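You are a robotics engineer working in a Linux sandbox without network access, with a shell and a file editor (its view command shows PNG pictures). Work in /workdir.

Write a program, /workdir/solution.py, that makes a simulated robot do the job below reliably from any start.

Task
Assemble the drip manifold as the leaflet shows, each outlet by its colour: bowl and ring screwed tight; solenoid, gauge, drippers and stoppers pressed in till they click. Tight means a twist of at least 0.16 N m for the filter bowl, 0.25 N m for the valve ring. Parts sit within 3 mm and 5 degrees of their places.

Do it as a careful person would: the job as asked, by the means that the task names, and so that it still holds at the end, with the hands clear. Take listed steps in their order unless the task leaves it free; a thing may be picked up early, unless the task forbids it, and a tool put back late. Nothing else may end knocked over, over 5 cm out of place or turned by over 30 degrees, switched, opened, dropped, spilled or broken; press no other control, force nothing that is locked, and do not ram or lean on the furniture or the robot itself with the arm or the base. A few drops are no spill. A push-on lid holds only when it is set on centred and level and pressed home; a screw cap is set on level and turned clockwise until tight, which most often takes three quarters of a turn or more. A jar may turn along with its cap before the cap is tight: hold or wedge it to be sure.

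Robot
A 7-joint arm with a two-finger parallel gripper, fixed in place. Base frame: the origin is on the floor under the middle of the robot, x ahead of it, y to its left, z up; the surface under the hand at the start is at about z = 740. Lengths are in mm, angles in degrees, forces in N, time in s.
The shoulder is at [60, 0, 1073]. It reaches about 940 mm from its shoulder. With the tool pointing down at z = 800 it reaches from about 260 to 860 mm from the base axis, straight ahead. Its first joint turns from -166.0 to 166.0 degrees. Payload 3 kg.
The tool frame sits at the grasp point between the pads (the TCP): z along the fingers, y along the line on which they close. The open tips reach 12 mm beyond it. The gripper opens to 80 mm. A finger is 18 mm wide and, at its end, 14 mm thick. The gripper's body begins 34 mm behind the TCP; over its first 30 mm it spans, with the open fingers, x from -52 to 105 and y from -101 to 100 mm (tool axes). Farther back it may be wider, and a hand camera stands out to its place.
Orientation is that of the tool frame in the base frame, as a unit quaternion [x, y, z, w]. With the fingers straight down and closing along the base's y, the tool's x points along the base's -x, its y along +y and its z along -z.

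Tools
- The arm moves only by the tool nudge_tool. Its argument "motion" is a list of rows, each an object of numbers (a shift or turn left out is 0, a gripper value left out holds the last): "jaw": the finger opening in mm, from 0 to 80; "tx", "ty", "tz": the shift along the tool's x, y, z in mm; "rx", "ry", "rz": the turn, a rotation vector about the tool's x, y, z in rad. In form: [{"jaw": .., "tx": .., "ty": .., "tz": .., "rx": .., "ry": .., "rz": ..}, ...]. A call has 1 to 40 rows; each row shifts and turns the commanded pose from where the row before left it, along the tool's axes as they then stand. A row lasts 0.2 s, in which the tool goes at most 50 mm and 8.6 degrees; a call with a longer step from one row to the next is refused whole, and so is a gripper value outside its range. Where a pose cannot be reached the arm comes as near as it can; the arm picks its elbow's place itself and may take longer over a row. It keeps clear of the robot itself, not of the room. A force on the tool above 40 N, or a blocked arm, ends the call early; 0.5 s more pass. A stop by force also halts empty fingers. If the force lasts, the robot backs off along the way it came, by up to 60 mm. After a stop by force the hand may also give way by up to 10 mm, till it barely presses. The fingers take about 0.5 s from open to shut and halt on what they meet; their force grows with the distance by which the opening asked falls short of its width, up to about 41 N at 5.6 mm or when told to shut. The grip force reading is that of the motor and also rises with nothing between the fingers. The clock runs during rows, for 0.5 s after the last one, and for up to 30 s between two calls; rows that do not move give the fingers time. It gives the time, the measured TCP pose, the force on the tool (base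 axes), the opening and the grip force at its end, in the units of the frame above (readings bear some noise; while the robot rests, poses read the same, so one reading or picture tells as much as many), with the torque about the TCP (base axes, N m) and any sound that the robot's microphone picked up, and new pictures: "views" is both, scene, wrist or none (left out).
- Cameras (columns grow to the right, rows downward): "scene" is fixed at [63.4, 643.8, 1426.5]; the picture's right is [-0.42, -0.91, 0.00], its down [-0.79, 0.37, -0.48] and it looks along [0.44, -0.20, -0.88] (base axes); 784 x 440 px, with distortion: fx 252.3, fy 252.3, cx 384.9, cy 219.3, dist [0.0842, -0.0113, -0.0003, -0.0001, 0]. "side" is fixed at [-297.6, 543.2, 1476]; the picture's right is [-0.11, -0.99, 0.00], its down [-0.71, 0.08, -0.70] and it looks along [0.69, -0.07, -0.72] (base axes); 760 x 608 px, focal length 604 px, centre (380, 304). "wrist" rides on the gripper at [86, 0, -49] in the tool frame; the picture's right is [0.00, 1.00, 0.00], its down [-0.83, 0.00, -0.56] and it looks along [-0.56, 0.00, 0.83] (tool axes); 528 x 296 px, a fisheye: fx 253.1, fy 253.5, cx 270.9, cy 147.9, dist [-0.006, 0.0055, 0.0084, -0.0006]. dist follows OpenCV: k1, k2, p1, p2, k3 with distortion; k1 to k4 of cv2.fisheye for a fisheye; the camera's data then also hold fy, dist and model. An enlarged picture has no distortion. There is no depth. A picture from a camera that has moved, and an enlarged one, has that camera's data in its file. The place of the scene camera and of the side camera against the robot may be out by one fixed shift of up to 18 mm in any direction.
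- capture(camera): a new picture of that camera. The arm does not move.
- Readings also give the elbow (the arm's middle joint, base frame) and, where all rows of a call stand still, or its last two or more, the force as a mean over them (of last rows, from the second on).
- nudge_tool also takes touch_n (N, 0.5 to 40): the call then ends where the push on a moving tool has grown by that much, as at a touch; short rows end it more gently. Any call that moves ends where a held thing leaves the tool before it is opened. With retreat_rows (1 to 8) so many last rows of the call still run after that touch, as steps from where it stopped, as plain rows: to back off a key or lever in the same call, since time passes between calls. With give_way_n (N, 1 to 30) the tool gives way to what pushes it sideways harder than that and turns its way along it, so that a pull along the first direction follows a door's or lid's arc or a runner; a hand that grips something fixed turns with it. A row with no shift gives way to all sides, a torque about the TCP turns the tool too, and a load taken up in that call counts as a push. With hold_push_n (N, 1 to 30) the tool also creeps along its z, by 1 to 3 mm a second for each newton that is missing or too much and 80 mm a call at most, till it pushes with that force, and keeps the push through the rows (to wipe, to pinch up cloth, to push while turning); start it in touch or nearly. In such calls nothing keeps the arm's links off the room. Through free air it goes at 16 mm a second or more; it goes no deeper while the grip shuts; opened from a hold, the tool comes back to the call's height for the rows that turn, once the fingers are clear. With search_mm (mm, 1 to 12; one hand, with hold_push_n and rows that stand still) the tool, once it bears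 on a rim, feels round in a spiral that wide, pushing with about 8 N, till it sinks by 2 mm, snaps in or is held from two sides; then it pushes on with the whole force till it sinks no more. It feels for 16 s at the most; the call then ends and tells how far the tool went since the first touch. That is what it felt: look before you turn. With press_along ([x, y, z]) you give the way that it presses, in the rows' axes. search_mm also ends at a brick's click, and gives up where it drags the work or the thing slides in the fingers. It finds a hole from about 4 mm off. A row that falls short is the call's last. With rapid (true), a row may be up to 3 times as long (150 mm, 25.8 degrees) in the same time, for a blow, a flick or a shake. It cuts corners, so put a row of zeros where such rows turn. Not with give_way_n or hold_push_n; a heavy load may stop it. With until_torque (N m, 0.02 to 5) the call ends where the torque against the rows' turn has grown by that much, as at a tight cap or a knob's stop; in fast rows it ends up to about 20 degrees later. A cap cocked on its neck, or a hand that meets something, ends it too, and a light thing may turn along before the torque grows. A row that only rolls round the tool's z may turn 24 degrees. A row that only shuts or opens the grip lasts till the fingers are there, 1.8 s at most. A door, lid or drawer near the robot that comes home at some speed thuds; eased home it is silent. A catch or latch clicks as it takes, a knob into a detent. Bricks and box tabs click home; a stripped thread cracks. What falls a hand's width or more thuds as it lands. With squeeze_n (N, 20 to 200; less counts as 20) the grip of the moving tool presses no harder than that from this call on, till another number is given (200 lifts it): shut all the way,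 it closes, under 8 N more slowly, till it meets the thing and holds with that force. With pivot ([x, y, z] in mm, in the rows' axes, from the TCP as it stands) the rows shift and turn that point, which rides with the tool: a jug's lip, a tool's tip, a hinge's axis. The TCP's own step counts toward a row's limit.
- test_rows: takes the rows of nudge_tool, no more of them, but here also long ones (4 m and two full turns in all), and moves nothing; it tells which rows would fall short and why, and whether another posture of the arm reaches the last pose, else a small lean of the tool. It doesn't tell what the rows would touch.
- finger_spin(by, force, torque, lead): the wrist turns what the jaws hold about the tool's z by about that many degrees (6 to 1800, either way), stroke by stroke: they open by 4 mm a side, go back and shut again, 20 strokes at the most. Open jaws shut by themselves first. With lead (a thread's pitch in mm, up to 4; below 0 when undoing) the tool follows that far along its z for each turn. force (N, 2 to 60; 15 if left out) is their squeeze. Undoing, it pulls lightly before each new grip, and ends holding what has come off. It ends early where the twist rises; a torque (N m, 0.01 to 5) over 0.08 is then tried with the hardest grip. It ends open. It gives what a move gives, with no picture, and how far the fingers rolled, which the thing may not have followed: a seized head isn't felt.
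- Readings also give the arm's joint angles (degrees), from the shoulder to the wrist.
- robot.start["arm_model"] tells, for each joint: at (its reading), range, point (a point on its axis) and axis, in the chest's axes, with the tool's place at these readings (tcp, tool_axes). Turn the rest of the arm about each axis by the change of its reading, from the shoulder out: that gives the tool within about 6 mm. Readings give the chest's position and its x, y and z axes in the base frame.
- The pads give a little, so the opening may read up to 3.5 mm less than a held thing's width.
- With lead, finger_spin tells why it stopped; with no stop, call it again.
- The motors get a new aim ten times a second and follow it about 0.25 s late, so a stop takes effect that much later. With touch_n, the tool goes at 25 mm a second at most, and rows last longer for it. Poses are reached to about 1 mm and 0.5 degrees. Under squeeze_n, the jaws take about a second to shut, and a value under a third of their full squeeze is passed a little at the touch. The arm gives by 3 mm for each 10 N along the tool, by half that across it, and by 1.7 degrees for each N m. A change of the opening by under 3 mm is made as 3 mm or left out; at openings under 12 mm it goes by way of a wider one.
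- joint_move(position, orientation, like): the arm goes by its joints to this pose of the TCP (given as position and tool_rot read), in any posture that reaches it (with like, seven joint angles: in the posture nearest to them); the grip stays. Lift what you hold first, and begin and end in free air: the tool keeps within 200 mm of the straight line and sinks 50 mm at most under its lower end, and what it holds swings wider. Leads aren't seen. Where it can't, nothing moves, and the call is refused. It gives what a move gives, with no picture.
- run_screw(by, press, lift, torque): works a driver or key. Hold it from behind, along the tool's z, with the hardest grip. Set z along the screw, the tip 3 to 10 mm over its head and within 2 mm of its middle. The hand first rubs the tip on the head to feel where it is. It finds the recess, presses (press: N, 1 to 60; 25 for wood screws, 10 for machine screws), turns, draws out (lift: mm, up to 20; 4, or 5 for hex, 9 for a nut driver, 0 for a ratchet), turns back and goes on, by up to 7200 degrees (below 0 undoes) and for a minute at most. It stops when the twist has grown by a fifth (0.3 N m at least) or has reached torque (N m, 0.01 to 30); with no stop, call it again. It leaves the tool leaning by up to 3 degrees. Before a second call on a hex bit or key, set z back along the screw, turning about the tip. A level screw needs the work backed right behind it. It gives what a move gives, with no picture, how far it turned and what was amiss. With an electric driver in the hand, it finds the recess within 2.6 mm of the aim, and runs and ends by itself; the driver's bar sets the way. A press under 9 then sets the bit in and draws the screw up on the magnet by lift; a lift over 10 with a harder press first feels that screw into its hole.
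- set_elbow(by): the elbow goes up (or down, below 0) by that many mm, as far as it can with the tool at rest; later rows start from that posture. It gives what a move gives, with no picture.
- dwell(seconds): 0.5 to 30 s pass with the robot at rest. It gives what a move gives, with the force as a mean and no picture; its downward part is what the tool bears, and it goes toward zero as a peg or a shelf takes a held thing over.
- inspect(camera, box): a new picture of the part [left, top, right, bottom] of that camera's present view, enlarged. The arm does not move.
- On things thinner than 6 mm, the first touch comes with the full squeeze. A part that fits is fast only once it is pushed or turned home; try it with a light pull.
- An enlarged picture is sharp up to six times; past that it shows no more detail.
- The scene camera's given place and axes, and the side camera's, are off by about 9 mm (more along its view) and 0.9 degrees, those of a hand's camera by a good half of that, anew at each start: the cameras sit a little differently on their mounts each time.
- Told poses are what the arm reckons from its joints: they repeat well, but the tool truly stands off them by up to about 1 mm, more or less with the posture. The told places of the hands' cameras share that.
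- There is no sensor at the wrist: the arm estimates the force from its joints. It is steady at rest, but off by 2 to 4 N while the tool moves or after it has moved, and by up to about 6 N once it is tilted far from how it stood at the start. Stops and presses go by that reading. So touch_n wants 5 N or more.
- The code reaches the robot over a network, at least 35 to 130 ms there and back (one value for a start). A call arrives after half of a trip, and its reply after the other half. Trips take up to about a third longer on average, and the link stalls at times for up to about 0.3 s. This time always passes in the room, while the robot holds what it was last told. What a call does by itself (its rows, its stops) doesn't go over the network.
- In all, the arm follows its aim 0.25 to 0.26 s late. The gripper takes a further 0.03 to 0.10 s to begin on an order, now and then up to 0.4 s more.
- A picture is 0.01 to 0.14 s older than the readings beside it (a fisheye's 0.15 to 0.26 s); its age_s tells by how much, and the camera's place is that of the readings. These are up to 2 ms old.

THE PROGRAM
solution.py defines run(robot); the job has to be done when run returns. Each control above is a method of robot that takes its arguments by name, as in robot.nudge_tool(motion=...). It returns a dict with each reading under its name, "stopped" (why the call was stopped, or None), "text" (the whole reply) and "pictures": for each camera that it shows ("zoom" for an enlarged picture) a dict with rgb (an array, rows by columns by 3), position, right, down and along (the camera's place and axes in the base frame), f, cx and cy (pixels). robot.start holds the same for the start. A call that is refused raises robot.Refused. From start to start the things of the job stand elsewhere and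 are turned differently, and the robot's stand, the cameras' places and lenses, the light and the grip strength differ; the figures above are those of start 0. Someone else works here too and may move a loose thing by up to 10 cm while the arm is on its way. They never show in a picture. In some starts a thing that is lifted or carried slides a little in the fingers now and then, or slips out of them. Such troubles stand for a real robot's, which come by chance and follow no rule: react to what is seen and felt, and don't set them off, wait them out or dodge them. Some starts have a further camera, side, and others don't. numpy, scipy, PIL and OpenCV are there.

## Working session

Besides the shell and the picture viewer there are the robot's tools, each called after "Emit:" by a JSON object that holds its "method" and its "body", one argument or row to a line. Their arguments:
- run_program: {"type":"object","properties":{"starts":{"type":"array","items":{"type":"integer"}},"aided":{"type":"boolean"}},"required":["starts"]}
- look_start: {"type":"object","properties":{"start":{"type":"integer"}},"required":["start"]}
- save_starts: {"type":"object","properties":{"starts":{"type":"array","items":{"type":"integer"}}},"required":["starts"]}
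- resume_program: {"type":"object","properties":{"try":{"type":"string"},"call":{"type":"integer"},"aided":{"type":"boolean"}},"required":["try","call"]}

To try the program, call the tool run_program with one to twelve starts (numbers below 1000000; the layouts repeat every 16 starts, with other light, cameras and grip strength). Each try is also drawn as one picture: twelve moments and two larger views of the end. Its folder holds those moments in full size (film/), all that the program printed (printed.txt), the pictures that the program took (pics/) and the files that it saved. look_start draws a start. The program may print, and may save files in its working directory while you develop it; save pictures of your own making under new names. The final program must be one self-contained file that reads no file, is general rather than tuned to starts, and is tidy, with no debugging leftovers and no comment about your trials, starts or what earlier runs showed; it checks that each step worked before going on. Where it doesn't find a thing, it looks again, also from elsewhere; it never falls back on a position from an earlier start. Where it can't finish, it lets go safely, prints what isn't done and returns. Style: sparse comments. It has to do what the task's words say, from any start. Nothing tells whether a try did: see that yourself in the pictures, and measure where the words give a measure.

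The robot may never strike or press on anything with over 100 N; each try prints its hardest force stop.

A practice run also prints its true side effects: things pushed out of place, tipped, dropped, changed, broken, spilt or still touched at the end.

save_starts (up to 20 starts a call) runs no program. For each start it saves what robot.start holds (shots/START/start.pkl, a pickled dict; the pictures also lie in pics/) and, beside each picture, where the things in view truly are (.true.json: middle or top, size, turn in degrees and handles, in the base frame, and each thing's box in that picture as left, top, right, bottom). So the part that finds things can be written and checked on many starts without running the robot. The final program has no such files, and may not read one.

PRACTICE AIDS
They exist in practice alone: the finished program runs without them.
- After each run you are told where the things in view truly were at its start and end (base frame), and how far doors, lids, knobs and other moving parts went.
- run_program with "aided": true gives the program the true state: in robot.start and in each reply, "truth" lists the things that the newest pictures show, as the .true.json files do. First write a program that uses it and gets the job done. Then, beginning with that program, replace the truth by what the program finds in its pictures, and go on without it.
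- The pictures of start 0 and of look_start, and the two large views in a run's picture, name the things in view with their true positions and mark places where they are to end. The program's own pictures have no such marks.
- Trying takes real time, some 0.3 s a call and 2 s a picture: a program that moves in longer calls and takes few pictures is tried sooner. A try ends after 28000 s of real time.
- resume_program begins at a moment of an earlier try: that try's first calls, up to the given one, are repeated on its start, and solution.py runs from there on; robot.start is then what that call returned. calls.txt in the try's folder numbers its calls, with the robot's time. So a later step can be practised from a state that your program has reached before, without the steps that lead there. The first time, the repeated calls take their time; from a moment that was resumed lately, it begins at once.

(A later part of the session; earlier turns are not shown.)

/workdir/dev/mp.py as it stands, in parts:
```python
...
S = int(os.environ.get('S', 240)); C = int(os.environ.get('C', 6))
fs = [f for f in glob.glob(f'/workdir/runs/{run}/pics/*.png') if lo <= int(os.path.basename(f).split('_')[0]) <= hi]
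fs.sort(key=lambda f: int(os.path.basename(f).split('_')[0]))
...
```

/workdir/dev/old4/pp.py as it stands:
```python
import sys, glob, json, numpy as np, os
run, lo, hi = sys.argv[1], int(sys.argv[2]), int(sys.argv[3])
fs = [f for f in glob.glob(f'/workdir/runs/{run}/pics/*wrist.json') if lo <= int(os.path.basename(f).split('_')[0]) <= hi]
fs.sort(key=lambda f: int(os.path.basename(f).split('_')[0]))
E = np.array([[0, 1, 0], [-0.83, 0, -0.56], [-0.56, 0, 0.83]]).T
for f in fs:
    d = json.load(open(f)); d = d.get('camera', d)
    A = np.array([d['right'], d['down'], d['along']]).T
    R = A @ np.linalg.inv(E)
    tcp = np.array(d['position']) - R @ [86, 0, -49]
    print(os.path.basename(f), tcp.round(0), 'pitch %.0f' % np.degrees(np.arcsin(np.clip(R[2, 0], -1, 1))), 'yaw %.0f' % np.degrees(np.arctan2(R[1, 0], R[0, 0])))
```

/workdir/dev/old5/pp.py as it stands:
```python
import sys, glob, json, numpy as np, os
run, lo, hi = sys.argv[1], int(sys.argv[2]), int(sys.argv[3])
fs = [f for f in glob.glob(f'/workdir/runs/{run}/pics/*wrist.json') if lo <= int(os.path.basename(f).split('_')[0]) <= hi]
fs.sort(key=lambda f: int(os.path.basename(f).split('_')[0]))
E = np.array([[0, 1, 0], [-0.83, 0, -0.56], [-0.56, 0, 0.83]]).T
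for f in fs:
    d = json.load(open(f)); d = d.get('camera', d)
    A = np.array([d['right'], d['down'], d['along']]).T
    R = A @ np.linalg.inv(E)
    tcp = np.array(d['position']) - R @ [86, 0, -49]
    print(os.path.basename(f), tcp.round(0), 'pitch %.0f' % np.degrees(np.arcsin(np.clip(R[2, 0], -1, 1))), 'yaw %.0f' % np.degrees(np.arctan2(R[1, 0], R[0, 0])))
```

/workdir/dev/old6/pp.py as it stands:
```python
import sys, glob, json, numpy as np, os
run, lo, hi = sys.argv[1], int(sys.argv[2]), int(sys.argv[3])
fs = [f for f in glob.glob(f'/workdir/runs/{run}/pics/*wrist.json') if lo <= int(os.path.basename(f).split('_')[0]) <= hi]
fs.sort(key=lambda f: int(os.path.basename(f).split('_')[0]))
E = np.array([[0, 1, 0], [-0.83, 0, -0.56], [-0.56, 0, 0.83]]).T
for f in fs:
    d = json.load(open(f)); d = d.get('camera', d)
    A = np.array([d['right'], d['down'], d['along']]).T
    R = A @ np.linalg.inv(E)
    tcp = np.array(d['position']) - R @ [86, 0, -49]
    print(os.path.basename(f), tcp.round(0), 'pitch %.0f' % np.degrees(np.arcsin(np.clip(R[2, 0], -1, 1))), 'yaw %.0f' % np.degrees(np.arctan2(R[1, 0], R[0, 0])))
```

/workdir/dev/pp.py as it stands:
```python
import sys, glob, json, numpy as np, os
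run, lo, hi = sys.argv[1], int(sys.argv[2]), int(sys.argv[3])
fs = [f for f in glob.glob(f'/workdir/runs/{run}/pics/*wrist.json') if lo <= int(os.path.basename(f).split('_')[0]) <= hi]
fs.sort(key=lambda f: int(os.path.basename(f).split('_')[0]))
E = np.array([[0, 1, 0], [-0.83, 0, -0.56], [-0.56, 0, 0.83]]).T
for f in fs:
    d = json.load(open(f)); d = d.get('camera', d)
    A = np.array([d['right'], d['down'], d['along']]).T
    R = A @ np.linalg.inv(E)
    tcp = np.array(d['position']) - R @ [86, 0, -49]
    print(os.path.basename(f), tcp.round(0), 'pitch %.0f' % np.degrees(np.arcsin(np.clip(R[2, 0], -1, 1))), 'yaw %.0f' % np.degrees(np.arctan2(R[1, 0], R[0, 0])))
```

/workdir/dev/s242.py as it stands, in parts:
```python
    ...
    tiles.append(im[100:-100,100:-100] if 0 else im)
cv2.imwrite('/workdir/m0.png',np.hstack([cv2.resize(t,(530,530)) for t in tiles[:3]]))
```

Emit:
{"method": "run_program", "body": {
  "starts": [271,272,273,274,275,276,277,278,279,280,281,282]
}}

```text
start 271: the program ran to its end; ended at 1324 s after 1126 calls; force stops 0; side effects: none; picture: runs/037_start271/film.png
truly, at the start (base frame, mm): filter screen middle [413.0, 656.0, 775.0], turned -156.0 degrees; valve diaphragm middle [362.0, 778.0, 749.0], turned 136.0 degrees; diaphragm spring middle [326.0, 347.0, 749.0], turned 114.0 degrees; valve bonnet middle [278.0, 783.0, 756.0], turned -130.0 degrees; filter bowl middle [244.0, 622.0, 763.0], turned -19.0 degrees; valve ring middle [271.0, 428.0, 749.0], turned 175.0 degrees; valve solenoid middle [411.0, 261.0, 753.0], turned 97.0 degrees; pressure gauge middle [680.0, 2.0, 758.0], turned -145.0 degrees; red dripper middle [503.0, 108.0, 750.0], turned 171.0 degrees; blue dripper middle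 [621.0, 559.0, 750.0], turned 166.0 degrees; black outlet stopper middle [728.0, 35.0, 752.0], turned -11.0 degrees; green dripper middle [776.0, 439.0, 750.0], turned 132.0 degrees; green dripper middle [667.0, 386.0, 750.0], turned 60.0 degrees; red dripper middle [444.0, 335.0, 750.0], turned -43.0 degrees; blue dripper middle [567.0, 51.0, 750.0], turned -108.0 degrees; black outlet stopper middle [468.0, 196.0, 752.0], turned -163.0 degrees
truly, at the end (base frame, mm): filter screen middle [353.0, 565.0, 805.0], turned -156.0 degrees; valve diaphragm middle [408.0, 510.0, 810.0], turned 85.0 degrees; diaphragm spring middle [408.0, 510.0, 814.0], turned 115.0 degrees; valve bonnet middle [407.0, 510.0, 824.0], turned -135.0 degrees; filter bowl middle [353.0, 565.0, 826.0], turned 57.0 degrees; valve ring middle [408.0, 510.0, 807.0], turned -179.0 degrees; valve solenoid middle [407.0, 510.0, 855.0], turned -5.0 degrees; pressure gauge middle [455.0, 463.0, 808.0], turned -123.0 degrees; red dripper middle [538.0, 411.0, 813.0], turned -26.0 degrees; blue dripper middle [508.0, 381.0, 813.0], turned -88.0 degrees; black outlet stopper middle [536.0, 353.0, 807.0], turned 98.0 degrees; green dripper middle [565.0, 324.0, 813.0], turned -46.0 degrees; green dripper middle [509.0, 439.0, 813.0], turned -84.0 degrees; red dripper middle [480.0, 409.0, 813.0], turned -53.0 degrees; blue dripper middle [566.0, 382.0, 813.0], turned -24.0 degrees; black outlet stopper middle [594.0, 354.0, 807.0], turned -137.0 degrees

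start 272: the program ran to its end; ended at 1316 s after 1171 calls; force stops 0; side effects: none; picture: runs/037_start272/film.png
truly, at the start (base frame, mm): filter screen middle [369.0, 741.0, 775.0], turned -96.0 degrees; valve diaphragm middle [258.0, 789.0, 749.0], turned 127.0 degrees; diaphragm spring middle [324.0, 711.0, 749.0], turned 100.0 degrees; valve bonnet middle [132.0, 687.0, 756.0], turned 115.0 degrees; filter bowl middle [16.0, 615.0, 763.0], turned -159.0 degrees; valve ring middle [100.0, 559.0, 749.0], turned -71.0 degrees; valve solenoid middle [747.0, 291.0, 753.0], turned -137.0 degrees; pressure gauge middle [688.0, 175.0, 758.0], turned -149.0 degrees; red dripper middle [319.0, 293.0, 750.0], turned -149.0 degrees; blue dripper middle [716.0, 469.0, 750.0], turned -167.0 degrees; black outlet stopper middle [679.0, 91.0, 750.0], turned -105.0 degrees; green dripper middle [497.0, 502.0, 750.0], turned -129.0 degrees; green dripper middle [546.0, 297.0, 750.0], turned -108.0 degrees; red dripper middle [543.0, 552.0, 750.0], turned 100.0 degrees; blue dripper middle [749.0, 397.0, 750.0], turned 85.0 degrees; black outlet stopper middle [575.0, 462.0, 752.0], turned -165.0 degrees
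truly, at the end (base frame, mm): filter screen middle [244.0, 599.0, 805.0], turned -40.0 degrees; valve diaphragm middle [299.0, 544.0, 810.0], turned 137.0 degrees; diaphragm spring middle [299.0, 544.0, 814.0], turned 167.0 degrees; valve bonnet middle [299.0, 545.0, 824.0], turned 87.0 degrees; filter bowl middle [244.0, 599.0, 826.0], turned -163.0 degrees; valve ring middle [300.0, 544.0, 807.0], turned -43.0 degrees; valve solenoid middle [299.0, 545.0, 855.0], turned 93.0 degrees; pressure gauge middle [347.0, 498.0, 808.0], turned 87.0 degrees; red dripper middle [372.0, 444.0, 813.0], turned -94.0 degrees; blue dripper middle [400.0, 416.0, 813.0], turned -86.0 degrees; black outlet stopper middle [429.0, 388.0, 807.0], turned -79.0 degrees; green dripper middle [401.0, 474.0, 813.0], turned -16.0 degrees; green dripper middle [457.0, 360.0, 813.0], turned -25.0 degrees; red dripper middle [430.0, 446.0, 813.0], turned 7.0 degrees; blue dripper middle [458.0, 418.0, 813.0], turned -15.0 degrees; black outlet stopper middle [487.0, 390.0, 807.0], turned 175.0 degrees

start 273: the program ran to its end; ended at 1324 s after 1089 calls; force stops 0; side effects: none; picture: runs/037_start273/film.png
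truly, at the start (base frame, mm): filter screen middle [510.0, 570.0, 775.0], turned 118.0 degrees; valve diaphragm middle [414.0, 275.0, 749.0], turned -152.0 degrees; diaphragm spring middle [444.0, 188.0, 749.0], turned -28.0 degrees; valve bonnet middle [752.0, 446.0, 756.0], turned 70.0 degrees; filter bowl middle [614.0, 377.0, 763.0], turned 10.0 degrees; valve ring middle [410.0, 390.0, 749.0], turned -33.0 degrees; valve solenoid middle [352.0, -87.0, 753.0], turned -45.0 degrees; pressure gauge middle [330.0, -181.0, 758.0], turned 122.0 degrees; red dripper middle [546.0, -370.0, 750.0], turned -105.0 degrees; blue dripper middle [376.0, -285.0, 750.0], turned -115.0 degrees; black outlet stopper middle [450.0, -52.0, 752.0], turned -175.0 degrees; green dripper middle [662.0, 84.0, 750.0], turned 166.0 degrees; green dripper middle [372.0, 143.0, 750.0], turned 29.0 degrees; red dripper middle [496.0, -430.0, 750.0], turned -139.0 degrees; blue dripper middle [739.0, -175.0, 750.0], turned -94.0 degrees; black outlet stopper middle [349.0, -21.0, 752.0], turned 57.0 degrees
truly, at the end (base frame, mm): filter screen middle [551.0, 253.0, 805.0], turned 94.0 degrees; valve diaphragm middle [551.0, 175.0, 810.0], turned -156.0 degrees; diaphragm spring middle [551.0, 175.0, 814.0], turned -2.0 degrees; valve bonnet middle [551.0, 175.0, 824.0], turned -61.0 degrees; filter bowl middle [551.0, 252.0, 826.0], turned 65.0 degrees; valve ring middle [551.0, 174.0, 807.0], turned -65.0 degrees; valve solenoid middle [551.0, 175.0, 855.0], turned -19.0 degrees; pressure gauge middle [550.0, 108.0, 808.0], turned -77.0 degrees; red dripper middle [529.0, 52.0, 813.0], turned -111.0 degrees; blue dripper middle [529.0, 12.0, 813.0], turned -98.0 degrees; black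 outlet stopper middle [571.0, -68.0, 807.0], turned 138.0 degrees; green dripper middle [571.0, 52.0, 813.0], turned -38.0 degrees; green dripper middle [529.0, -68.0, 813.0], turned -113.0 degrees; red dripper middle [571.0, 12.0, 813.0], turned -29.0 degrees; blue dripper middle [571.0, -28.0, 813.0], turned -38.0 degrees; black outlet stopper middle [529.0, -28.0, 807.0], turned 82.0 degrees

start 274: the program ran to its end; ended at 1234 s after 1078 calls; force stops 0; side effects: none; picture: runs/037_start274/film.png
truly, at the start (base frame, mm): filter screen middle [270.0, 697.0, 775.0], turned -35.0 degrees; valve diaphragm middle [187.0, 439.0, 749.0], turned -106.0 degrees; diaphragm spring middle [349.0, 312.0, 749.0], turned 87.0 degrees; valve bonnet middle [209.0, 552.0, 756.0], turned 130.0 degrees; filter bowl middle [257.0, 610.0, 763.0], turned -37.0 degrees; valve ring middle [310.0, 436.0, 749.0], turned -51.0 degrees; valve solenoid middle [809.0, 178.0, 753.0], turned -40.0 degrees; pressure gauge middle [795.0, 78.0, 758.0], turned -132.0 degrees; red dripper middle [873.0, 334.0, 750.0], turned 18.0 degrees; blue dripper middle [831.0, 292.0, 750.0], turned -99.0 degrees; black outlet stopper middle [766.0, 131.0, 752.0], turned -111.0 degrees; green dripper middle [667.0, 400.0, 750.0], turned 24.0 degrees; green dripper middle [457.0, 264.0, 750.0], turned 38.0 degrees; red dripper middle [460.0, 195.0, 750.0], turned -43.0 degrees; blue dripper middle [698.0, 204.0, 750.0], turned -119.0 degrees; black outlet stopper middle [508.0, 284.0, 752.0], turned -166.0 degrees
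truly, at the end (base frame, mm): filter screen middle [352.0, 568.0, 805.0], turned -45.0 degrees; valve diaphragm middle [407.0, 513.0, 810.0], turned -137.0 degrees; diaphragm spring middle [407.0, 513.0, 814.0], turned 71.0 degrees; valve bonnet middle [407.0, 513.0, 824.0], turned 125.0 degrees; filter bowl middle [352.0, 568.0, 826.0], turned 68.0 degrees; valve ring middle [407.0, 513.0, 807.0], turned -6.0 degrees; valve solenoid middle [407.0, 513.0, 855.0], turned -22.0 degrees; pressure gauge middle [454.0, 466.0, 808.0], turned 102.0 degrees; red dripper middle [478.0, 412.0, 813.0], turned -76.0 degrees; blue dripper middle [565.0, 385.0, 813.0], turned -24.0 degrees; black outlet stopper middle [535.0, 355.0, 807.0], turned -85.0 degrees; green dripper middle [563.0, 327.0, 813.0], turned -48.0 degrees; green dripper middle [508.0, 442.0, 813.0], turned -27.0 degrees; red dripper middle [536.0, 413.0, 813.0], turned -38.0 degrees; blue dripper middle [507.0, 384.0, 813.0], turned -53.0 degrees; black outlet stopper middle [593.0, 357.0, 807.0], turned -145.0 degrees

start 275: the program ran to its end; ended at 1322 s after 1249 calls; force stops 0; side effects: none; picture: runs/037_start275/film.png
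truly, at the start (base frame, mm): filter screen middle [381.0, 286.0, 775.0], turned -74.0 degrees; valve diaphragm middle [384.0, 546.0, 749.0], turned -105.0 degrees; diaphragm spring middle [340.0, 434.0, 749.0], turned -73.0 degrees; valve bonnet middle [438.0, 466.0, 756.0], turned -110.0 degrees; filter bowl middle [547.0, 444.0, 763.0], turned 108.0 degrees; valve ring middle [423.0, 194.0, 749.0], turned 90.0 degrees; valve solenoid middle [698.0, -283.0, 753.0], turned -41.0 degrees; pressure gauge middle [671.0, -379.0, 758.0], turned -12.0 degrees; red dripper middle [661.0, -139.0, 750.0], turned 69.0 degrees; blue dripper middle [378.0, -330.0, 750.0], turned 106.0 degrees; black outlet stopper middle [456.0, 63.0, 752.0], turned -56.0 degrees; green dripper middle [377.0, -112.0, 750.0], turned 10.0 degrees; green dripper middle [430.0, -107.0, 750.0], turned -99.0 degrees; red dripper middle [645.0, -37.0, 750.0], turned 12.0 degrees; blue dripper middle [340.0, -201.0, 750.0], turned -66.0 degrees; black outlet stopper middle [455.0, -352.0, 752.0], turned -111.0 degrees
truly, at the end (base frame, mm): filter screen middle [551.0, 249.0, 805.0], turned -69.0 degrees; valve diaphragm middle [551.0, 170.0, 810.0], turned 175.0 degrees; diaphragm spring middle [551.0, 170.0, 814.0], turned -144.0 degrees; valve bonnet middle [551.0, 170.0, 824.0], turned -145.0 degrees; filter bowl middle [550.0, 249.0, 826.0], turned 157.0 degrees; valve ring middle [550.0, 171.0, 807.0], turned 140.0 degrees; valve solenoid middle [551.0, 170.0, 855.0], turned 45.0 degrees; pressure gauge middle [550.0, 105.0, 808.0], turned -56.0 degrees; red dripper middle [571.0, 9.0, 813.0], turned -58.0 degrees; blue dripper middle [529.0, 9.0, 813.0], turned -109.0 degrees; black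 outlet stopper middle [571.0, -71.0, 807.0], turned -107.0 degrees; green dripper middle [571.0, 49.0, 813.0], turned -48.0 degrees; green dripper middle [529.0, -71.0, 813.0], turned -97.0 degrees; red dripper middle [529.0, 49.0, 813.0], turned -122.0 degrees; blue dripper middle [571.0, -31.0, 813.0], turned -62.0 degrees; black outlet stopper middle [529.0, -31.0, 807.0], turned -71.0 degrees

start 276: the program ran to its end; ended at 1202 s after 1079 calls; force stops 0; side effects: none; picture: runs/037_start276/film.png
truly, at the start (base frame, mm): filter screen middle [280.0, 816.0, 775.0], turned -38.0 degrees; valve diaphragm middle [232.0, 396.0, 749.0], turned -9.0 degrees; diaphragm spring middle [402.0, 647.0, 749.0], turned -129.0 degrees; valve bonnet middle [328.0, 322.0, 756.0], turned -56.0 degrees; filter bowl middle [398.0, 278.0, 763.0], turned -3.0 degrees; valve ring middle [205.0, 596.0, 749.0], turned 117.0 degrees; valve solenoid middle [705.0, 319.0, 753.0], turned 83.0 degrees; pressure gauge middle [579.0, -8.0, 758.0], turned 65.0 degrees; red dripper middle [541.0, 163.0, 750.0], turned -100.0 degrees; blue dripper middle [479.0, 176.0, 750.0], turned 46.0 degrees; black outlet stopper middle [379.0, 213.0, 752.0], turned 113.0 degrees; green dripper middle [535.0, 37.0, 750.0], turned 104.0 degrees; green dripper middle [825.0, 315.0, 750.0], turned -161.0 degrees; red dripper middle [824.0, 53.0, 750.0], turned -31.0 degrees; blue dripper middle [635.0, 205.0, 750.0], turned -54.0 degrees; black outlet stopper middle [695.0, 137.0, 752.0], turned 122.0 degrees
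truly, at the end (base frame, mm): filter screen middle [355.0, 496.0, 805.0], turned 32.0 degrees; valve diaphragm middle [409.0, 441.0, 810.0], turned -24.0 degrees; diaphragm spring middle [409.0, 440.0, 814.0], turned -120.0 degrees; valve bonnet middle [409.0, 441.0, 824.0], turned -61.0 degrees; filter bowl middle [354.0, 496.0, 826.0], turned -61.0 degrees; valve ring middle [409.0, 441.0, 807.0], turned 98.0 degrees; valve solenoid middle [409.0, 441.0, 855.0], turned -61.0 degrees; pressure gauge middle [455.0, 394.0, 808.0], turned -31.0 degrees; red dripper middle [480.0, 339.0, 813.0], turned -30.0 degrees; blue dripper middle [566.0, 312.0, 813.0], turned -41.0 degrees; black outlet stopper middle [594.0, 283.0, 807.0], turned 72.0 degrees; green dripper middle [510.0, 369.0, 813.0], turned -15.0 degrees; green dripper middle [564.0, 254.0, 813.0], turned -35.0 degrees; red dripper middle [538.0, 340.0, 813.0], turned 6.0 degrees; blue dripper middle [508.0, 311.0, 813.0], turned -63.0 degrees; black outlet stopper middle [536.0, 282.0, 807.0], turned 172.0 degrees

start 277: the program ran to its end; ended at 1118 s after 982 calls; force stops 0; side effects: none; picture: runs/037_start277/film.png
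truly, at the start (base frame, mm): filter screen middle [621.0, 18.0, 775.0], turned 138.0 degrees; valve diaphragm middle [590.0, -174.0, 749.0], turned 104.0 degrees; diaphragm spring middle [695.0, -291.0, 749.0], turned -179.0 degrees; valve bonnet middle [498.0, 7.0, 756.0], turned 94.0 degrees; filter bowl middle [607.0, -358.0, 763.0], turned -100.0 degrees; valve ring middle [816.0, -259.0, 749.0], turned -65.0 degrees; valve solenoid middle [43.0, -467.0, 753.0], turned 20.0 degrees; pressure gauge middle [318.0, -797.0, 758.0], turned 123.0 degrees; red dripper middle [461.0, -442.0, 750.0], turned 63.0 degrees; blue dripper middle [208.0, -291.0, 750.0], turned 33.0 degrees; black outlet stopper middle [238.0, -376.0, 752.0], turned -8.0 degrees; green dripper middle [53.0, -714.0, 750.0], turned -62.0 degrees; green dripper middle [314.0, -706.0, 750.0], turned 6.0 degrees; red dripper middle [-105.0, -620.0, 750.0], turned -151.0 degrees; blue dripper middle [-38.0, -504.0, 750.0], turned 130.0 degrees; black outlet stopper middle [183.0, -603.0, 752.0], turned -55.0 degrees
truly, at the end (base frame, mm): filter screen middle [497.0, -282.0, 805.0], turned 73.0 degrees; valve diaphragm middle [441.0, -336.0, 810.0], turned 53.0 degrees; diaphragm spring middle [442.0, -336.0, 814.0], turned 148.0 degrees; valve bonnet middle [442.0, -336.0, 824.0], turned 65.0 degrees; filter bowl middle [497.0, -282.0, 826.0], turned -10.0 degrees; valve ring middle [442.0, -337.0, 807.0], turned -116.0 degrees; valve solenoid middle [442.0, -336.0, 855.0], turned -9.0 degrees; pressure gauge middle [395.0, -383.0, 808.0], turned -117.0 degrees; red dripper middle [340.0, -408.0, 813.0], turned -143.0 degrees; blue dripper middle [314.0, -494.0, 813.0], turned -93.0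 degrees; black outlet stopper middle [285.0, -523.0, 807.0], turned -59.0 degrees; green dripper middle [256.0, -493.0, 813.0], turned -128.0 degrees; green dripper middle [370.0, -438.0, 813.0], turned -94.0 degrees; red dripper middle [342.0, -466.0, 813.0], turned -106.0 degrees; blue dripper middle [312.0, -436.0, 813.0], turned -108.0 degrees; black outlet stopper middle [284.0, -465.0, 807.0], turned -5.0 degrees

start 278: the program ran to its end; ended at 1451 s after 1297 calls; force stops 0; side effects: none; picture: runs/037_start278/film.png
truly, at the start (base frame, mm): filter screen middle [666.0, 536.0, 775.0], turned -60.0 degrees; valve diaphragm middle [671.0, 182.0, 749.0], turned -95.0 degrees; diaphragm spring middle [710.0, 330.0, 749.0], turned -179.0 degrees; valve bonnet middle [436.0, 433.0, 756.0], turned -40.0 degrees; filter bowl middle [651.0, 409.0, 763.0], turned 149.0 degrees; valve ring middle [368.0, 248.0, 749.0], turned 130.0 degrees; valve solenoid middle [693.0, -121.0, 753.0], turned -120.0 degrees; pressure gauge middle [762.0, -235.0, 758.0], turned 113.0 degrees; red dripper middle [451.0, 122.0, 750.0], turned 139.0 degrees; blue dripper middle [327.0, -236.0, 750.0], turned -48.0 degrees; black outlet stopper middle [423.0, -51.0, 752.0], turned -57.0 degrees; green dripper middle [778.0, -339.0, 750.0], turned 115.0 degrees; green dripper middle [684.0, -203.0, 750.0], turned 136.0 degrees; red dripper middle [723.0, -301.0, 750.0], turned -21.0 degrees; blue dripper middle [546.0, -455.0, 750.0], turned -118.0 degrees; black outlet stopper middle [377.0, -80.0, 752.0], turned -77.0 degrees
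truly, at the end (base frame, mm): filter screen middle [549.0, 202.0, 805.0], turned -30.0 degrees; valve diaphragm middle [550.0, 123.0, 810.0], turned -104.0 degrees; diaphragm spring middle [550.0, 124.0, 814.0], turned -169.0 degrees; valve bonnet middle [550.0, 124.0, 824.0], turned -104.0 degrees; filter bowl middle [549.0, 202.0, 826.0], turned 175.0 degrees; valve ring middle [550.0, 124.0, 807.0], turned 87.0 degrees; valve solenoid middle [550.0, 124.0, 855.0], turned -60.0 degrees; pressure gauge middle [550.0, 58.0, 808.0], turned -42.0 degrees; red dripper middle [529.0, 2.0, 813.0], turned -99.0 degrees; blue dripper middle [530.0, -38.0, 813.0], turned -111.0 degrees; black outlet stopper middle [530.0, -78.0, 807.0], turned -24.0 degrees; green dripper middle [530.0, -118.0, 813.0], turned 71.0 degrees; green dripper middle [571.0, 2.0, 813.0], turned -48.0 degrees; red dripper middle [572.0, -38.0, 813.0], turned -38.0 degrees; blue dripper middle [572.0, -78.0, 813.0], turned -61.0 degrees; black outlet stopper middle [572.0, -118.0, 807.0], turned -7.0 degrees

start 279: the program ran to its end; ended at 1201 s after 1018 calls; force stops 0; side effects: none; picture: runs/037_start279/film.png
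truly, at the start (base frame, mm): filter screen middle [-2.0, 761.0, 775.0], turned 115.0 degrees; valve diaphragm middle [272.0, 698.0, 749.0], turned -130.0 degrees; diaphragm spring middle [364.0, 277.0, 749.0], turned -102.0 degrees; valve bonnet middle [224.0, 792.0, 756.0], turned -86.0 degrees; filter bowl middle [219.0, 429.0, 763.0], turned 100.0 degrees; valve ring middle [102.0, 512.0, 749.0], turned 112.0 degrees; valve solenoid middle [699.0, 82.0, 753.0], turned 17.0 degrees; pressure gauge middle [420.0, 162.0, 758.0], turned 159.0 degrees; red dripper middle [444.0, 101.0, 750.0], turned -40.0 degrees; blue dripper middle [573.0, 483.0, 750.0], turned -41.0 degrees; black outlet stopper middle [607.0, -23.0, 752.0], turned 41.0 degrees; green dripper middle [315.0, 361.0, 750.0], turned 147.0 degrees; green dripper middle [308.0, 260.0, 750.0], turned 19.0 degrees; red dripper middle [490.0, 59.0, 750.0], turned -8.0 degrees; blue dripper middle [670.0, 169.0, 750.0], turned -5.0 degrees; black outlet stopper middle [422.0, 260.0, 752.0], turned -14.0 degrees
truly, at the end (base frame, mm): filter screen middle [280.0, 565.0, 805.0], turned 90.0 degrees; valve diaphragm middle [334.0, 510.0, 810.0], turned 176.0 degrees; diaphragm spring middle [334.0, 510.0, 814.0], turned -22.0 degrees; valve bonnet middle [334.0, 510.0, 824.0], turned -56.0 degrees; filter bowl middle [279.0, 565.0, 826.0], turned 126.0 degrees; valve ring middle [335.0, 510.0, 807.0], turned 70.0 degrees; valve solenoid middle [334.0, 510.0, 855.0], turned 15.0 degrees; pressure gauge middle [381.0, 463.0, 808.0], turned 4.0 degrees; red dripper middle [464.0, 410.0, 813.0], turned -8.0 degrees; blue dripper middle [435.0, 381.0, 813.0], turned -86.0 degrees; black outlet stopper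 middle [521.0, 354.0, 807.0], turned 96.0 degrees; green dripper middle [491.0, 324.0, 813.0], turned -41.0 degrees; green dripper middle [436.0, 439.0, 813.0], turned -4.0 degrees; red dripper middle [406.0, 409.0, 813.0], turned -76.0 degrees; blue dripper middle [492.0, 382.0, 813.0], turned -17.0 degrees; black outlet stopper middle [463.0, 352.0, 807.0], turned 37.0 degrees

start 280: the program ran to its end; ended at 1400 s after 1200 calls; force stops 0; side effects: none; picture: runs/037_start280/film.png
truly, at the start (base frame, mm): filter screen middle [289.0, 837.0, 775.0], turned -172.0 degrees; valve diaphragm middle [146.0, 526.0, 749.0], turned 96.0 degrees; diaphragm spring middle [147.0, 614.0, 749.0], turned -108.0 degrees; valve bonnet middle [242.0, 613.0, 756.0], turned 38.0 degrees; filter bowl middle [452.0, 742.0, 763.0], turned -163.0 degrees; valve ring middle [285.0, 398.0, 749.0], turned 33.0 degrees; valve solenoid middle [738.0, 417.0, 753.0], turned -92.0 degrees; pressure gauge middle [585.0, 564.0, 758.0], turned -19.0 degrees; red dripper middle [534.0, 323.0, 750.0], turned -151.0 degrees; blue dripper middle [407.0, 429.0, 750.0], turned -154.0 degrees; black outlet stopper middle [861.0, 191.0, 752.0], turned -120.0 degrees; green dripper middle [427.0, 223.0, 750.0], turned 22.0 degrees; green dripper middle [797.0, 49.0, 750.0], turned -170.0 degrees; red dripper middle [803.0, 142.0, 750.0], turned -120.0 degrees; blue dripper middle [643.0, 472.0, 750.0], turned -175.0 degrees; black outlet stopper middle [439.0, 364.0, 752.0], turned 117.0 degrees
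truly, at the end (base frame, mm): filter screen middle [390.0, 603.0, 805.0], turned 82.0 degrees; valve diaphragm middle [444.0, 548.0, 810.0], turned 65.0 degrees; diaphragm spring middle [444.0, 548.0, 814.0], turned -131.0 degrees; valve bonnet middle [444.0, 548.0, 824.0], turned -2.0 degrees; filter bowl middle [389.0, 603.0, 826.0], turned 144.0 degrees; valve ring middle [444.0, 547.0, 807.0], turned 67.0 degrees; valve solenoid middle [444.0, 548.0, 855.0], turned -101.0 degrees; pressure gauge middle [490.0, 501.0, 808.0], turned 126.0 degrees; red dripper middle [515.0, 446.0, 813.0], turned -57.0 degrees; blue dripper middle [601.0, 419.0, 813.0], turned -46.0 degrees; black outlet stopper middle [629.0, 391.0, 807.0], turned -140.0 degrees; green dripper middle [545.0, 476.0, 813.0], turned -27.0 degrees; green dripper middle [599.0, 361.0, 813.0], turned -25.0 degrees; red dripper middle [573.0, 447.0, 813.0], turned -52.0 degrees; blue dripper middle [543.0, 418.0, 813.0], turned 51.0 degrees; black outlet stopper middle [571.0, 389.0, 807.0], turned 136.0 degrees

start 281: the program ran to its end; ended at 1523 s after 1297 calls; force stops 0; side effects: none; picture: runs/037_start281/film.png
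truly, at the start (base frame, mm): filter screen middle [309.0, 673.0, 775.0], turned 52.0 degrees; valve diaphragm middle [139.0, 756.0, 749.0], turned -38.0 degrees; diaphragm spring middle [-42.0, 797.0, 749.0], turned 36.0 degrees; valve bonnet middle [143.0, 471.0, 756.0], turned -107.0 degrees; filter bowl middle [42.0, 635.0, 763.0], turned -151.0 degrees; valve ring middle [103.0, 564.0, 749.0], turned 38.0 degrees; valve solenoid middle [631.0, 227.0, 753.0], turned -25.0 degrees; pressure gauge middle [570.0, 415.0, 758.0], turned 130.0 degrees; red dripper middle [424.0, 568.0, 750.0], turned -25.0 degrees; blue dripper middle [425.0, 165.0, 750.0], turned -94.0 degrees; black outlet stopper middle [706.0, 119.0, 752.0], turned 55.0 degrees; green dripper middle [478.0, 80.0, 750.0], turned -70.0 degrees; green dripper middle [407.0, 257.0, 750.0], turned -124.0 degrees; red dripper middle [542.0, 80.0, 750.0], turned -169.0 degrees; blue dripper middle [293.0, 335.0, 750.0], turned 164.0 degrees; black outlet stopper middle [260.0, 376.0, 752.0], turned 20.0 degrees
truly, at the end (base frame, mm): filter screen middle [249.0, 602.0, 805.0], turned 76.0 degrees; valve diaphragm middle [304.0, 545.0, 810.0], turned -64.0 degrees; diaphragm spring middle [304.0, 546.0, 814.0], turned 21.0 degrees; valve bonnet middle [304.0, 546.0, 824.0], turned -148.0 degrees; filter bowl middle [249.0, 601.0, 826.0], turned -126.0 degrees; valve ring middle [303.0, 546.0, 807.0], turned 81.0 degrees; valve solenoid middle [304.0, 546.0, 855.0], turned -47.0 degrees; pressure gauge middle [350.0, 499.0, 808.0], turned 80.0 degrees; red dripper middle [374.0, 444.0, 813.0], turned -76.0 degrees; blue dripper middle [403.0, 416.0, 813.0], turned -100.0 degrees; black outlet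 stopper middle [431.0, 388.0, 807.0], turned 32.0 degrees; green dripper middle [404.0, 474.0, 813.0], turned -4.0 degrees; green dripper middle [459.0, 359.0, 813.0], turned -1.0 degrees; red dripper middle [432.0, 446.0, 813.0], turned 2.0 degrees; blue dripper middle [461.0, 417.0, 813.0], turned 8.0 degrees; black outlet stopper middle [489.0, 389.0, 807.0], turned -16.0 degrees

start 282: the program ran to its end; ended at 1111 s after 1022 calls; force stops 0; side effects: none; picture: runs/037_start282/film.png
truly, at the start (base frame, mm): filter screen middle [101.0, 702.0, 775.0], turned -137.0 degrees; valve diaphragm middle [224.0, 703.0, 749.0], turned 83.0 degrees; diaphragm spring middle [190.0, 773.0, 749.0], turned 70.0 degrees; valve bonnet middle [126.0, 456.0, 756.0], turned 58.0 degrees; filter bowl middle [-3.0, 680.0, 763.0], turned 86.0 degrees; valve ring middle [-70.0, 616.0, 749.0], turned -72.0 degrees; valve solenoid middle [656.0, 193.0, 753.0], turned -128.0 degrees; pressure gauge middle [610.0, 108.0, 758.0], turned -33.0 degrees; red dripper middle [170.0, 306.0, 750.0], turned -43.0 degrees; blue dripper middle [610.0, 364.0, 750.0], turned 58.0 degrees; black outlet stopper middle [584.0, 192.0, 752.0], turned -62.0 degrees; green dripper middle [540.0, 225.0, 750.0], turned 95.0 degrees; green dripper middle [227.0, 280.0, 750.0], turned -172.0 degrees; red dripper middle [373.0, 125.0, 750.0], turned -68.0 degrees; blue dripper middle [282.0, 234.0, 750.0], turned -127.0 degrees; black outlet stopper middle [253.0, 377.0, 752.0], turned -116.0 degrees
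truly, at the end (base frame, mm): filter screen middle [175.0, 602.0, 805.0], turned -117.0 degrees; valve diaphragm middle [230.0, 547.0, 810.0], turned 105.0 degrees; diaphragm spring middle [230.0, 547.0, 814.0], turned 76.0 degrees; valve bonnet middle [230.0, 548.0, 824.0], turned 57.0 degrees; filter bowl middle [175.0, 603.0, 826.0], turned 137.0 degrees; valve ring middle [230.0, 547.0, 807.0], turned -93.0 degrees; valve solenoid middle [230.0, 548.0, 855.0], turned 16.0 degrees; pressure gauge middle [277.0, 501.0, 808.0], turned -3.0 degrees; red dripper middle [360.0, 448.0, 813.0], turned 3.0 degrees; blue dripper middle [330.0, 418.0, 813.0], turned -44.0 degrees; black outlet stopper middle [358.0, 390.0, 807.0], turned -65.0 degrees; green dripper middle [386.0, 361.0, 813.0], turned -69.0 degrees; green dripper middle [331.0, 476.0, 813.0], turned -2.0 degrees; red dripper middle [302.0, 446.0, 813.0], turned -53.0 degrees; blue dripper middle [388.0, 419.0, 813.0], turned -16.0 degrees; black outlet stopper middle [416.0, 391.0, 807.0], turned -169.0 degrees
```

```bash
cd /workdir/dev; export OMP_NUM_THREADS=1 OPENBLAS_NUM_THREADS=1; for s in $(seq 271 282); do echo "== $s: printed [$(cat ../runs/037_start$s/printed.txt)]"; python3 pp.py 037_start$s 100 3000 | tr -d '[]' | awk '$4>850' | tr '\n' ';'; echo; done
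```

```text
== 271: printed []
230_wrist.json 340. 699. 939. pitch -0 yaw -105;236_wrist.json 342. 759. 954. pitch 30 yaw 45;562_wrist.json 727.  69. 954. pitch 30 yaw -105;569_wrist.json 727.  15. 954. pitch 30 yaw 105;678_wrist.json 354. 406. 954. pitch 30 yaw -105;682_wrist.json 319. 386. 954. pitch 30 yaw -15;
== 272: printed []

== 273: printed []
101_wrist.json 509. 571. 863. pitch 0 yaw -135;
== 274: printed []

== 275: printed []
166_wrist.json 574. 404. 954. pitch 30 yaw 180;171_wrist.json 533. 429. 954. pitch 30 yaw -60;622_wrist.json  665. -315.  954. pitch 30 yaw -120;630_wrist.json  637. -314.  955. pitch 30 yaw -60;636_wrist.json 444. 351. 994. pitch 30 yaw -120;639_wrist.json 454.  78. 994. pitch 30 yaw -160;642_wrist.json  453. -182.  994. pitch 30 yaw -160;648_wrist.json  453. -443.  994. pitch 30 yaw -160;653_wrist.json  692. -430.  994. pitch 30 yaw -120;657_wrist.json  693. -170.  994. pitch 30 yaw -120;663_wrist.json 693.  90. 994. pitch 29 yaw -120;667_wrist.json 671. 311. 994. pitch 20 yaw -120;701_wrist.json  652. -320.  954. pitch 30 yaw -120;709_wrist.json  624. -320.  954. pitch 30 yaw -60;717_wrist.json 456. 516. 994. pitch 30 yaw 160;721_wrist.json 455. 255. 994. pitch 30 yaw 160;725_wrist.json 454.  -4. 994. pitch 30 yaw 160;728_wrist.json  453. -264.  994. pitch 30 yaw 160;734_wrist.json  664. -244.  994. pitch 20 yaw 140;740_wrist.json 699. -13. 995. pitch 30 yaw 140;747_wrist.json 700. 247. 994. pitch 30 yaw 140;751_wrist.json 583. 560. 972. pitch -0 yaw 160;
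== 276: printed []

== 277: printed []

== 278: printed []
302_wrist.json 657. 278. 955. pitch 30 yaw 121;307_wrist.json 631. 324. 954. pitch 30 yaw -60;1128_wrist.json  571. -226.  954. pitch 30 yaw -180;1134_wrist.json  530. -249.  954. pitch 30 yaw 61;1169_wrist.json  598. -229.  954. pitch 30 yaw -149;1174_wrist.json  561. -265.  954. pitch 30 yaw 61;1216_wrist.json  601. -228.  954. pitch 30 yaw -150;1221_wrist.json  564. -218.  955. pitch 30 yaw -60;1236_wrist.json  597. -230.  955. pitch 30 yaw -150;1241_wrist.json  551. -256.  954. pitch 30 yaw 31;1249_wrist.json  591. -273.  865. pitch 30 yaw 120;
== 279: printed []

== 280: printed []

== 281: printed []
804_wrist.json 563. 315. 955. pitch 30 yaw -75;809_wrist.json 543. 295. 954. pitch 30 yaw -15;1076_wrist.json 118. 598. 994. pitch 30 yaw -115;1079_wrist.json 300. 413. 994. pitch 30 yaw -116;1083_wrist.json 483. 228. 994. pitch 30 yaw -115;1087_wrist.json 666.  43. 994. pitch 30 yaw -115;1093_wrist.json 805. 139. 987. pitch 10 yaw -115;1099_wrist.json 655. 362. 995. pitch 20 yaw -76;1107_wrist.json 472. 547. 994. pitch 20 yaw -76;1113_wrist.json 300. 690. 987. pitch 10 yaw -75;
== 282: printed []
```

```bash
cd /workdir/dev; export OMP_NUM_THREADS=1 OPENBLAS_NUM_THREADS=1; python3 pp.py 037_start275 560 830 | awk '{print $1,$2,$3,$4,$5,$6,$7,$8,$9}' | grep -v "99[45]" ; python3 - <<'EOF'
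import glob,os,cv2,numpy as np
run='037_start275'
def tiles(ranges,S=190,C=8):
    T=[]
    for f in sorted(glob.glob(f'/workdir/runs/{run}/pics/*.png'),key=lambda f:int(os.path.basename(f).split('_')[0])):
        n=int(os.path.basename(f).split('_')[0])
        if any(a<=n<=b for a,b in ranges):
            im=cv2.imread(f); s=S/max(im.shape[:2]); im=cv2.resize(im,None,fx=s,fy=s,interpolation=cv2.INTER_AREA)
            t=np.zeros((S,S,3),np.uint8); t[:im.shape[0],:im.shape[1]]=im[:S,:S]; cv2.putText(t,str(n),(3,14),0,.5,(0,255,255),1); T.append(t)
    while len(T)%C: T.append(np.zeros_like(T[0]))
    cv2.imwrite('/workdir/m0.png',np.vstack([np.hstack(T[i:i+C]) for i in range(0,len(T),C)])); print(len(T))
tiles([(585,635),(672,716),(756,800)])
EOF
```

```text
603_wrist.json [ 673. -379. 830.] pitch -0 yaw -90
622_wrist.json [ 665. -315. 954.] pitch 30 yaw -120
630_wrist.json [ 637. -314. 955.] pitch 30 yaw -60
673_wrist.json [ 624. -337. 830.] pitch -0 yaw 105
683_wrist.json [ 628. -340. 825.] pitch -0 yaw 6
694_wrist.json [ 633. -340. 824.] pitch -0 yaw -33
701_wrist.json [ 652. -320. 954.] pitch 30 yaw -120
709_wrist.json [ 624. -320. 954.] pitch 30 yaw -60
751_wrist.json [583. 560. 972.] pitch -0 yaw 160 
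789_wrist.json [448. 445. 821.] pitch -0 yaw 154 
812_wrist.json [447. 448. 824.] pitch -0 yaw 43 
40
```

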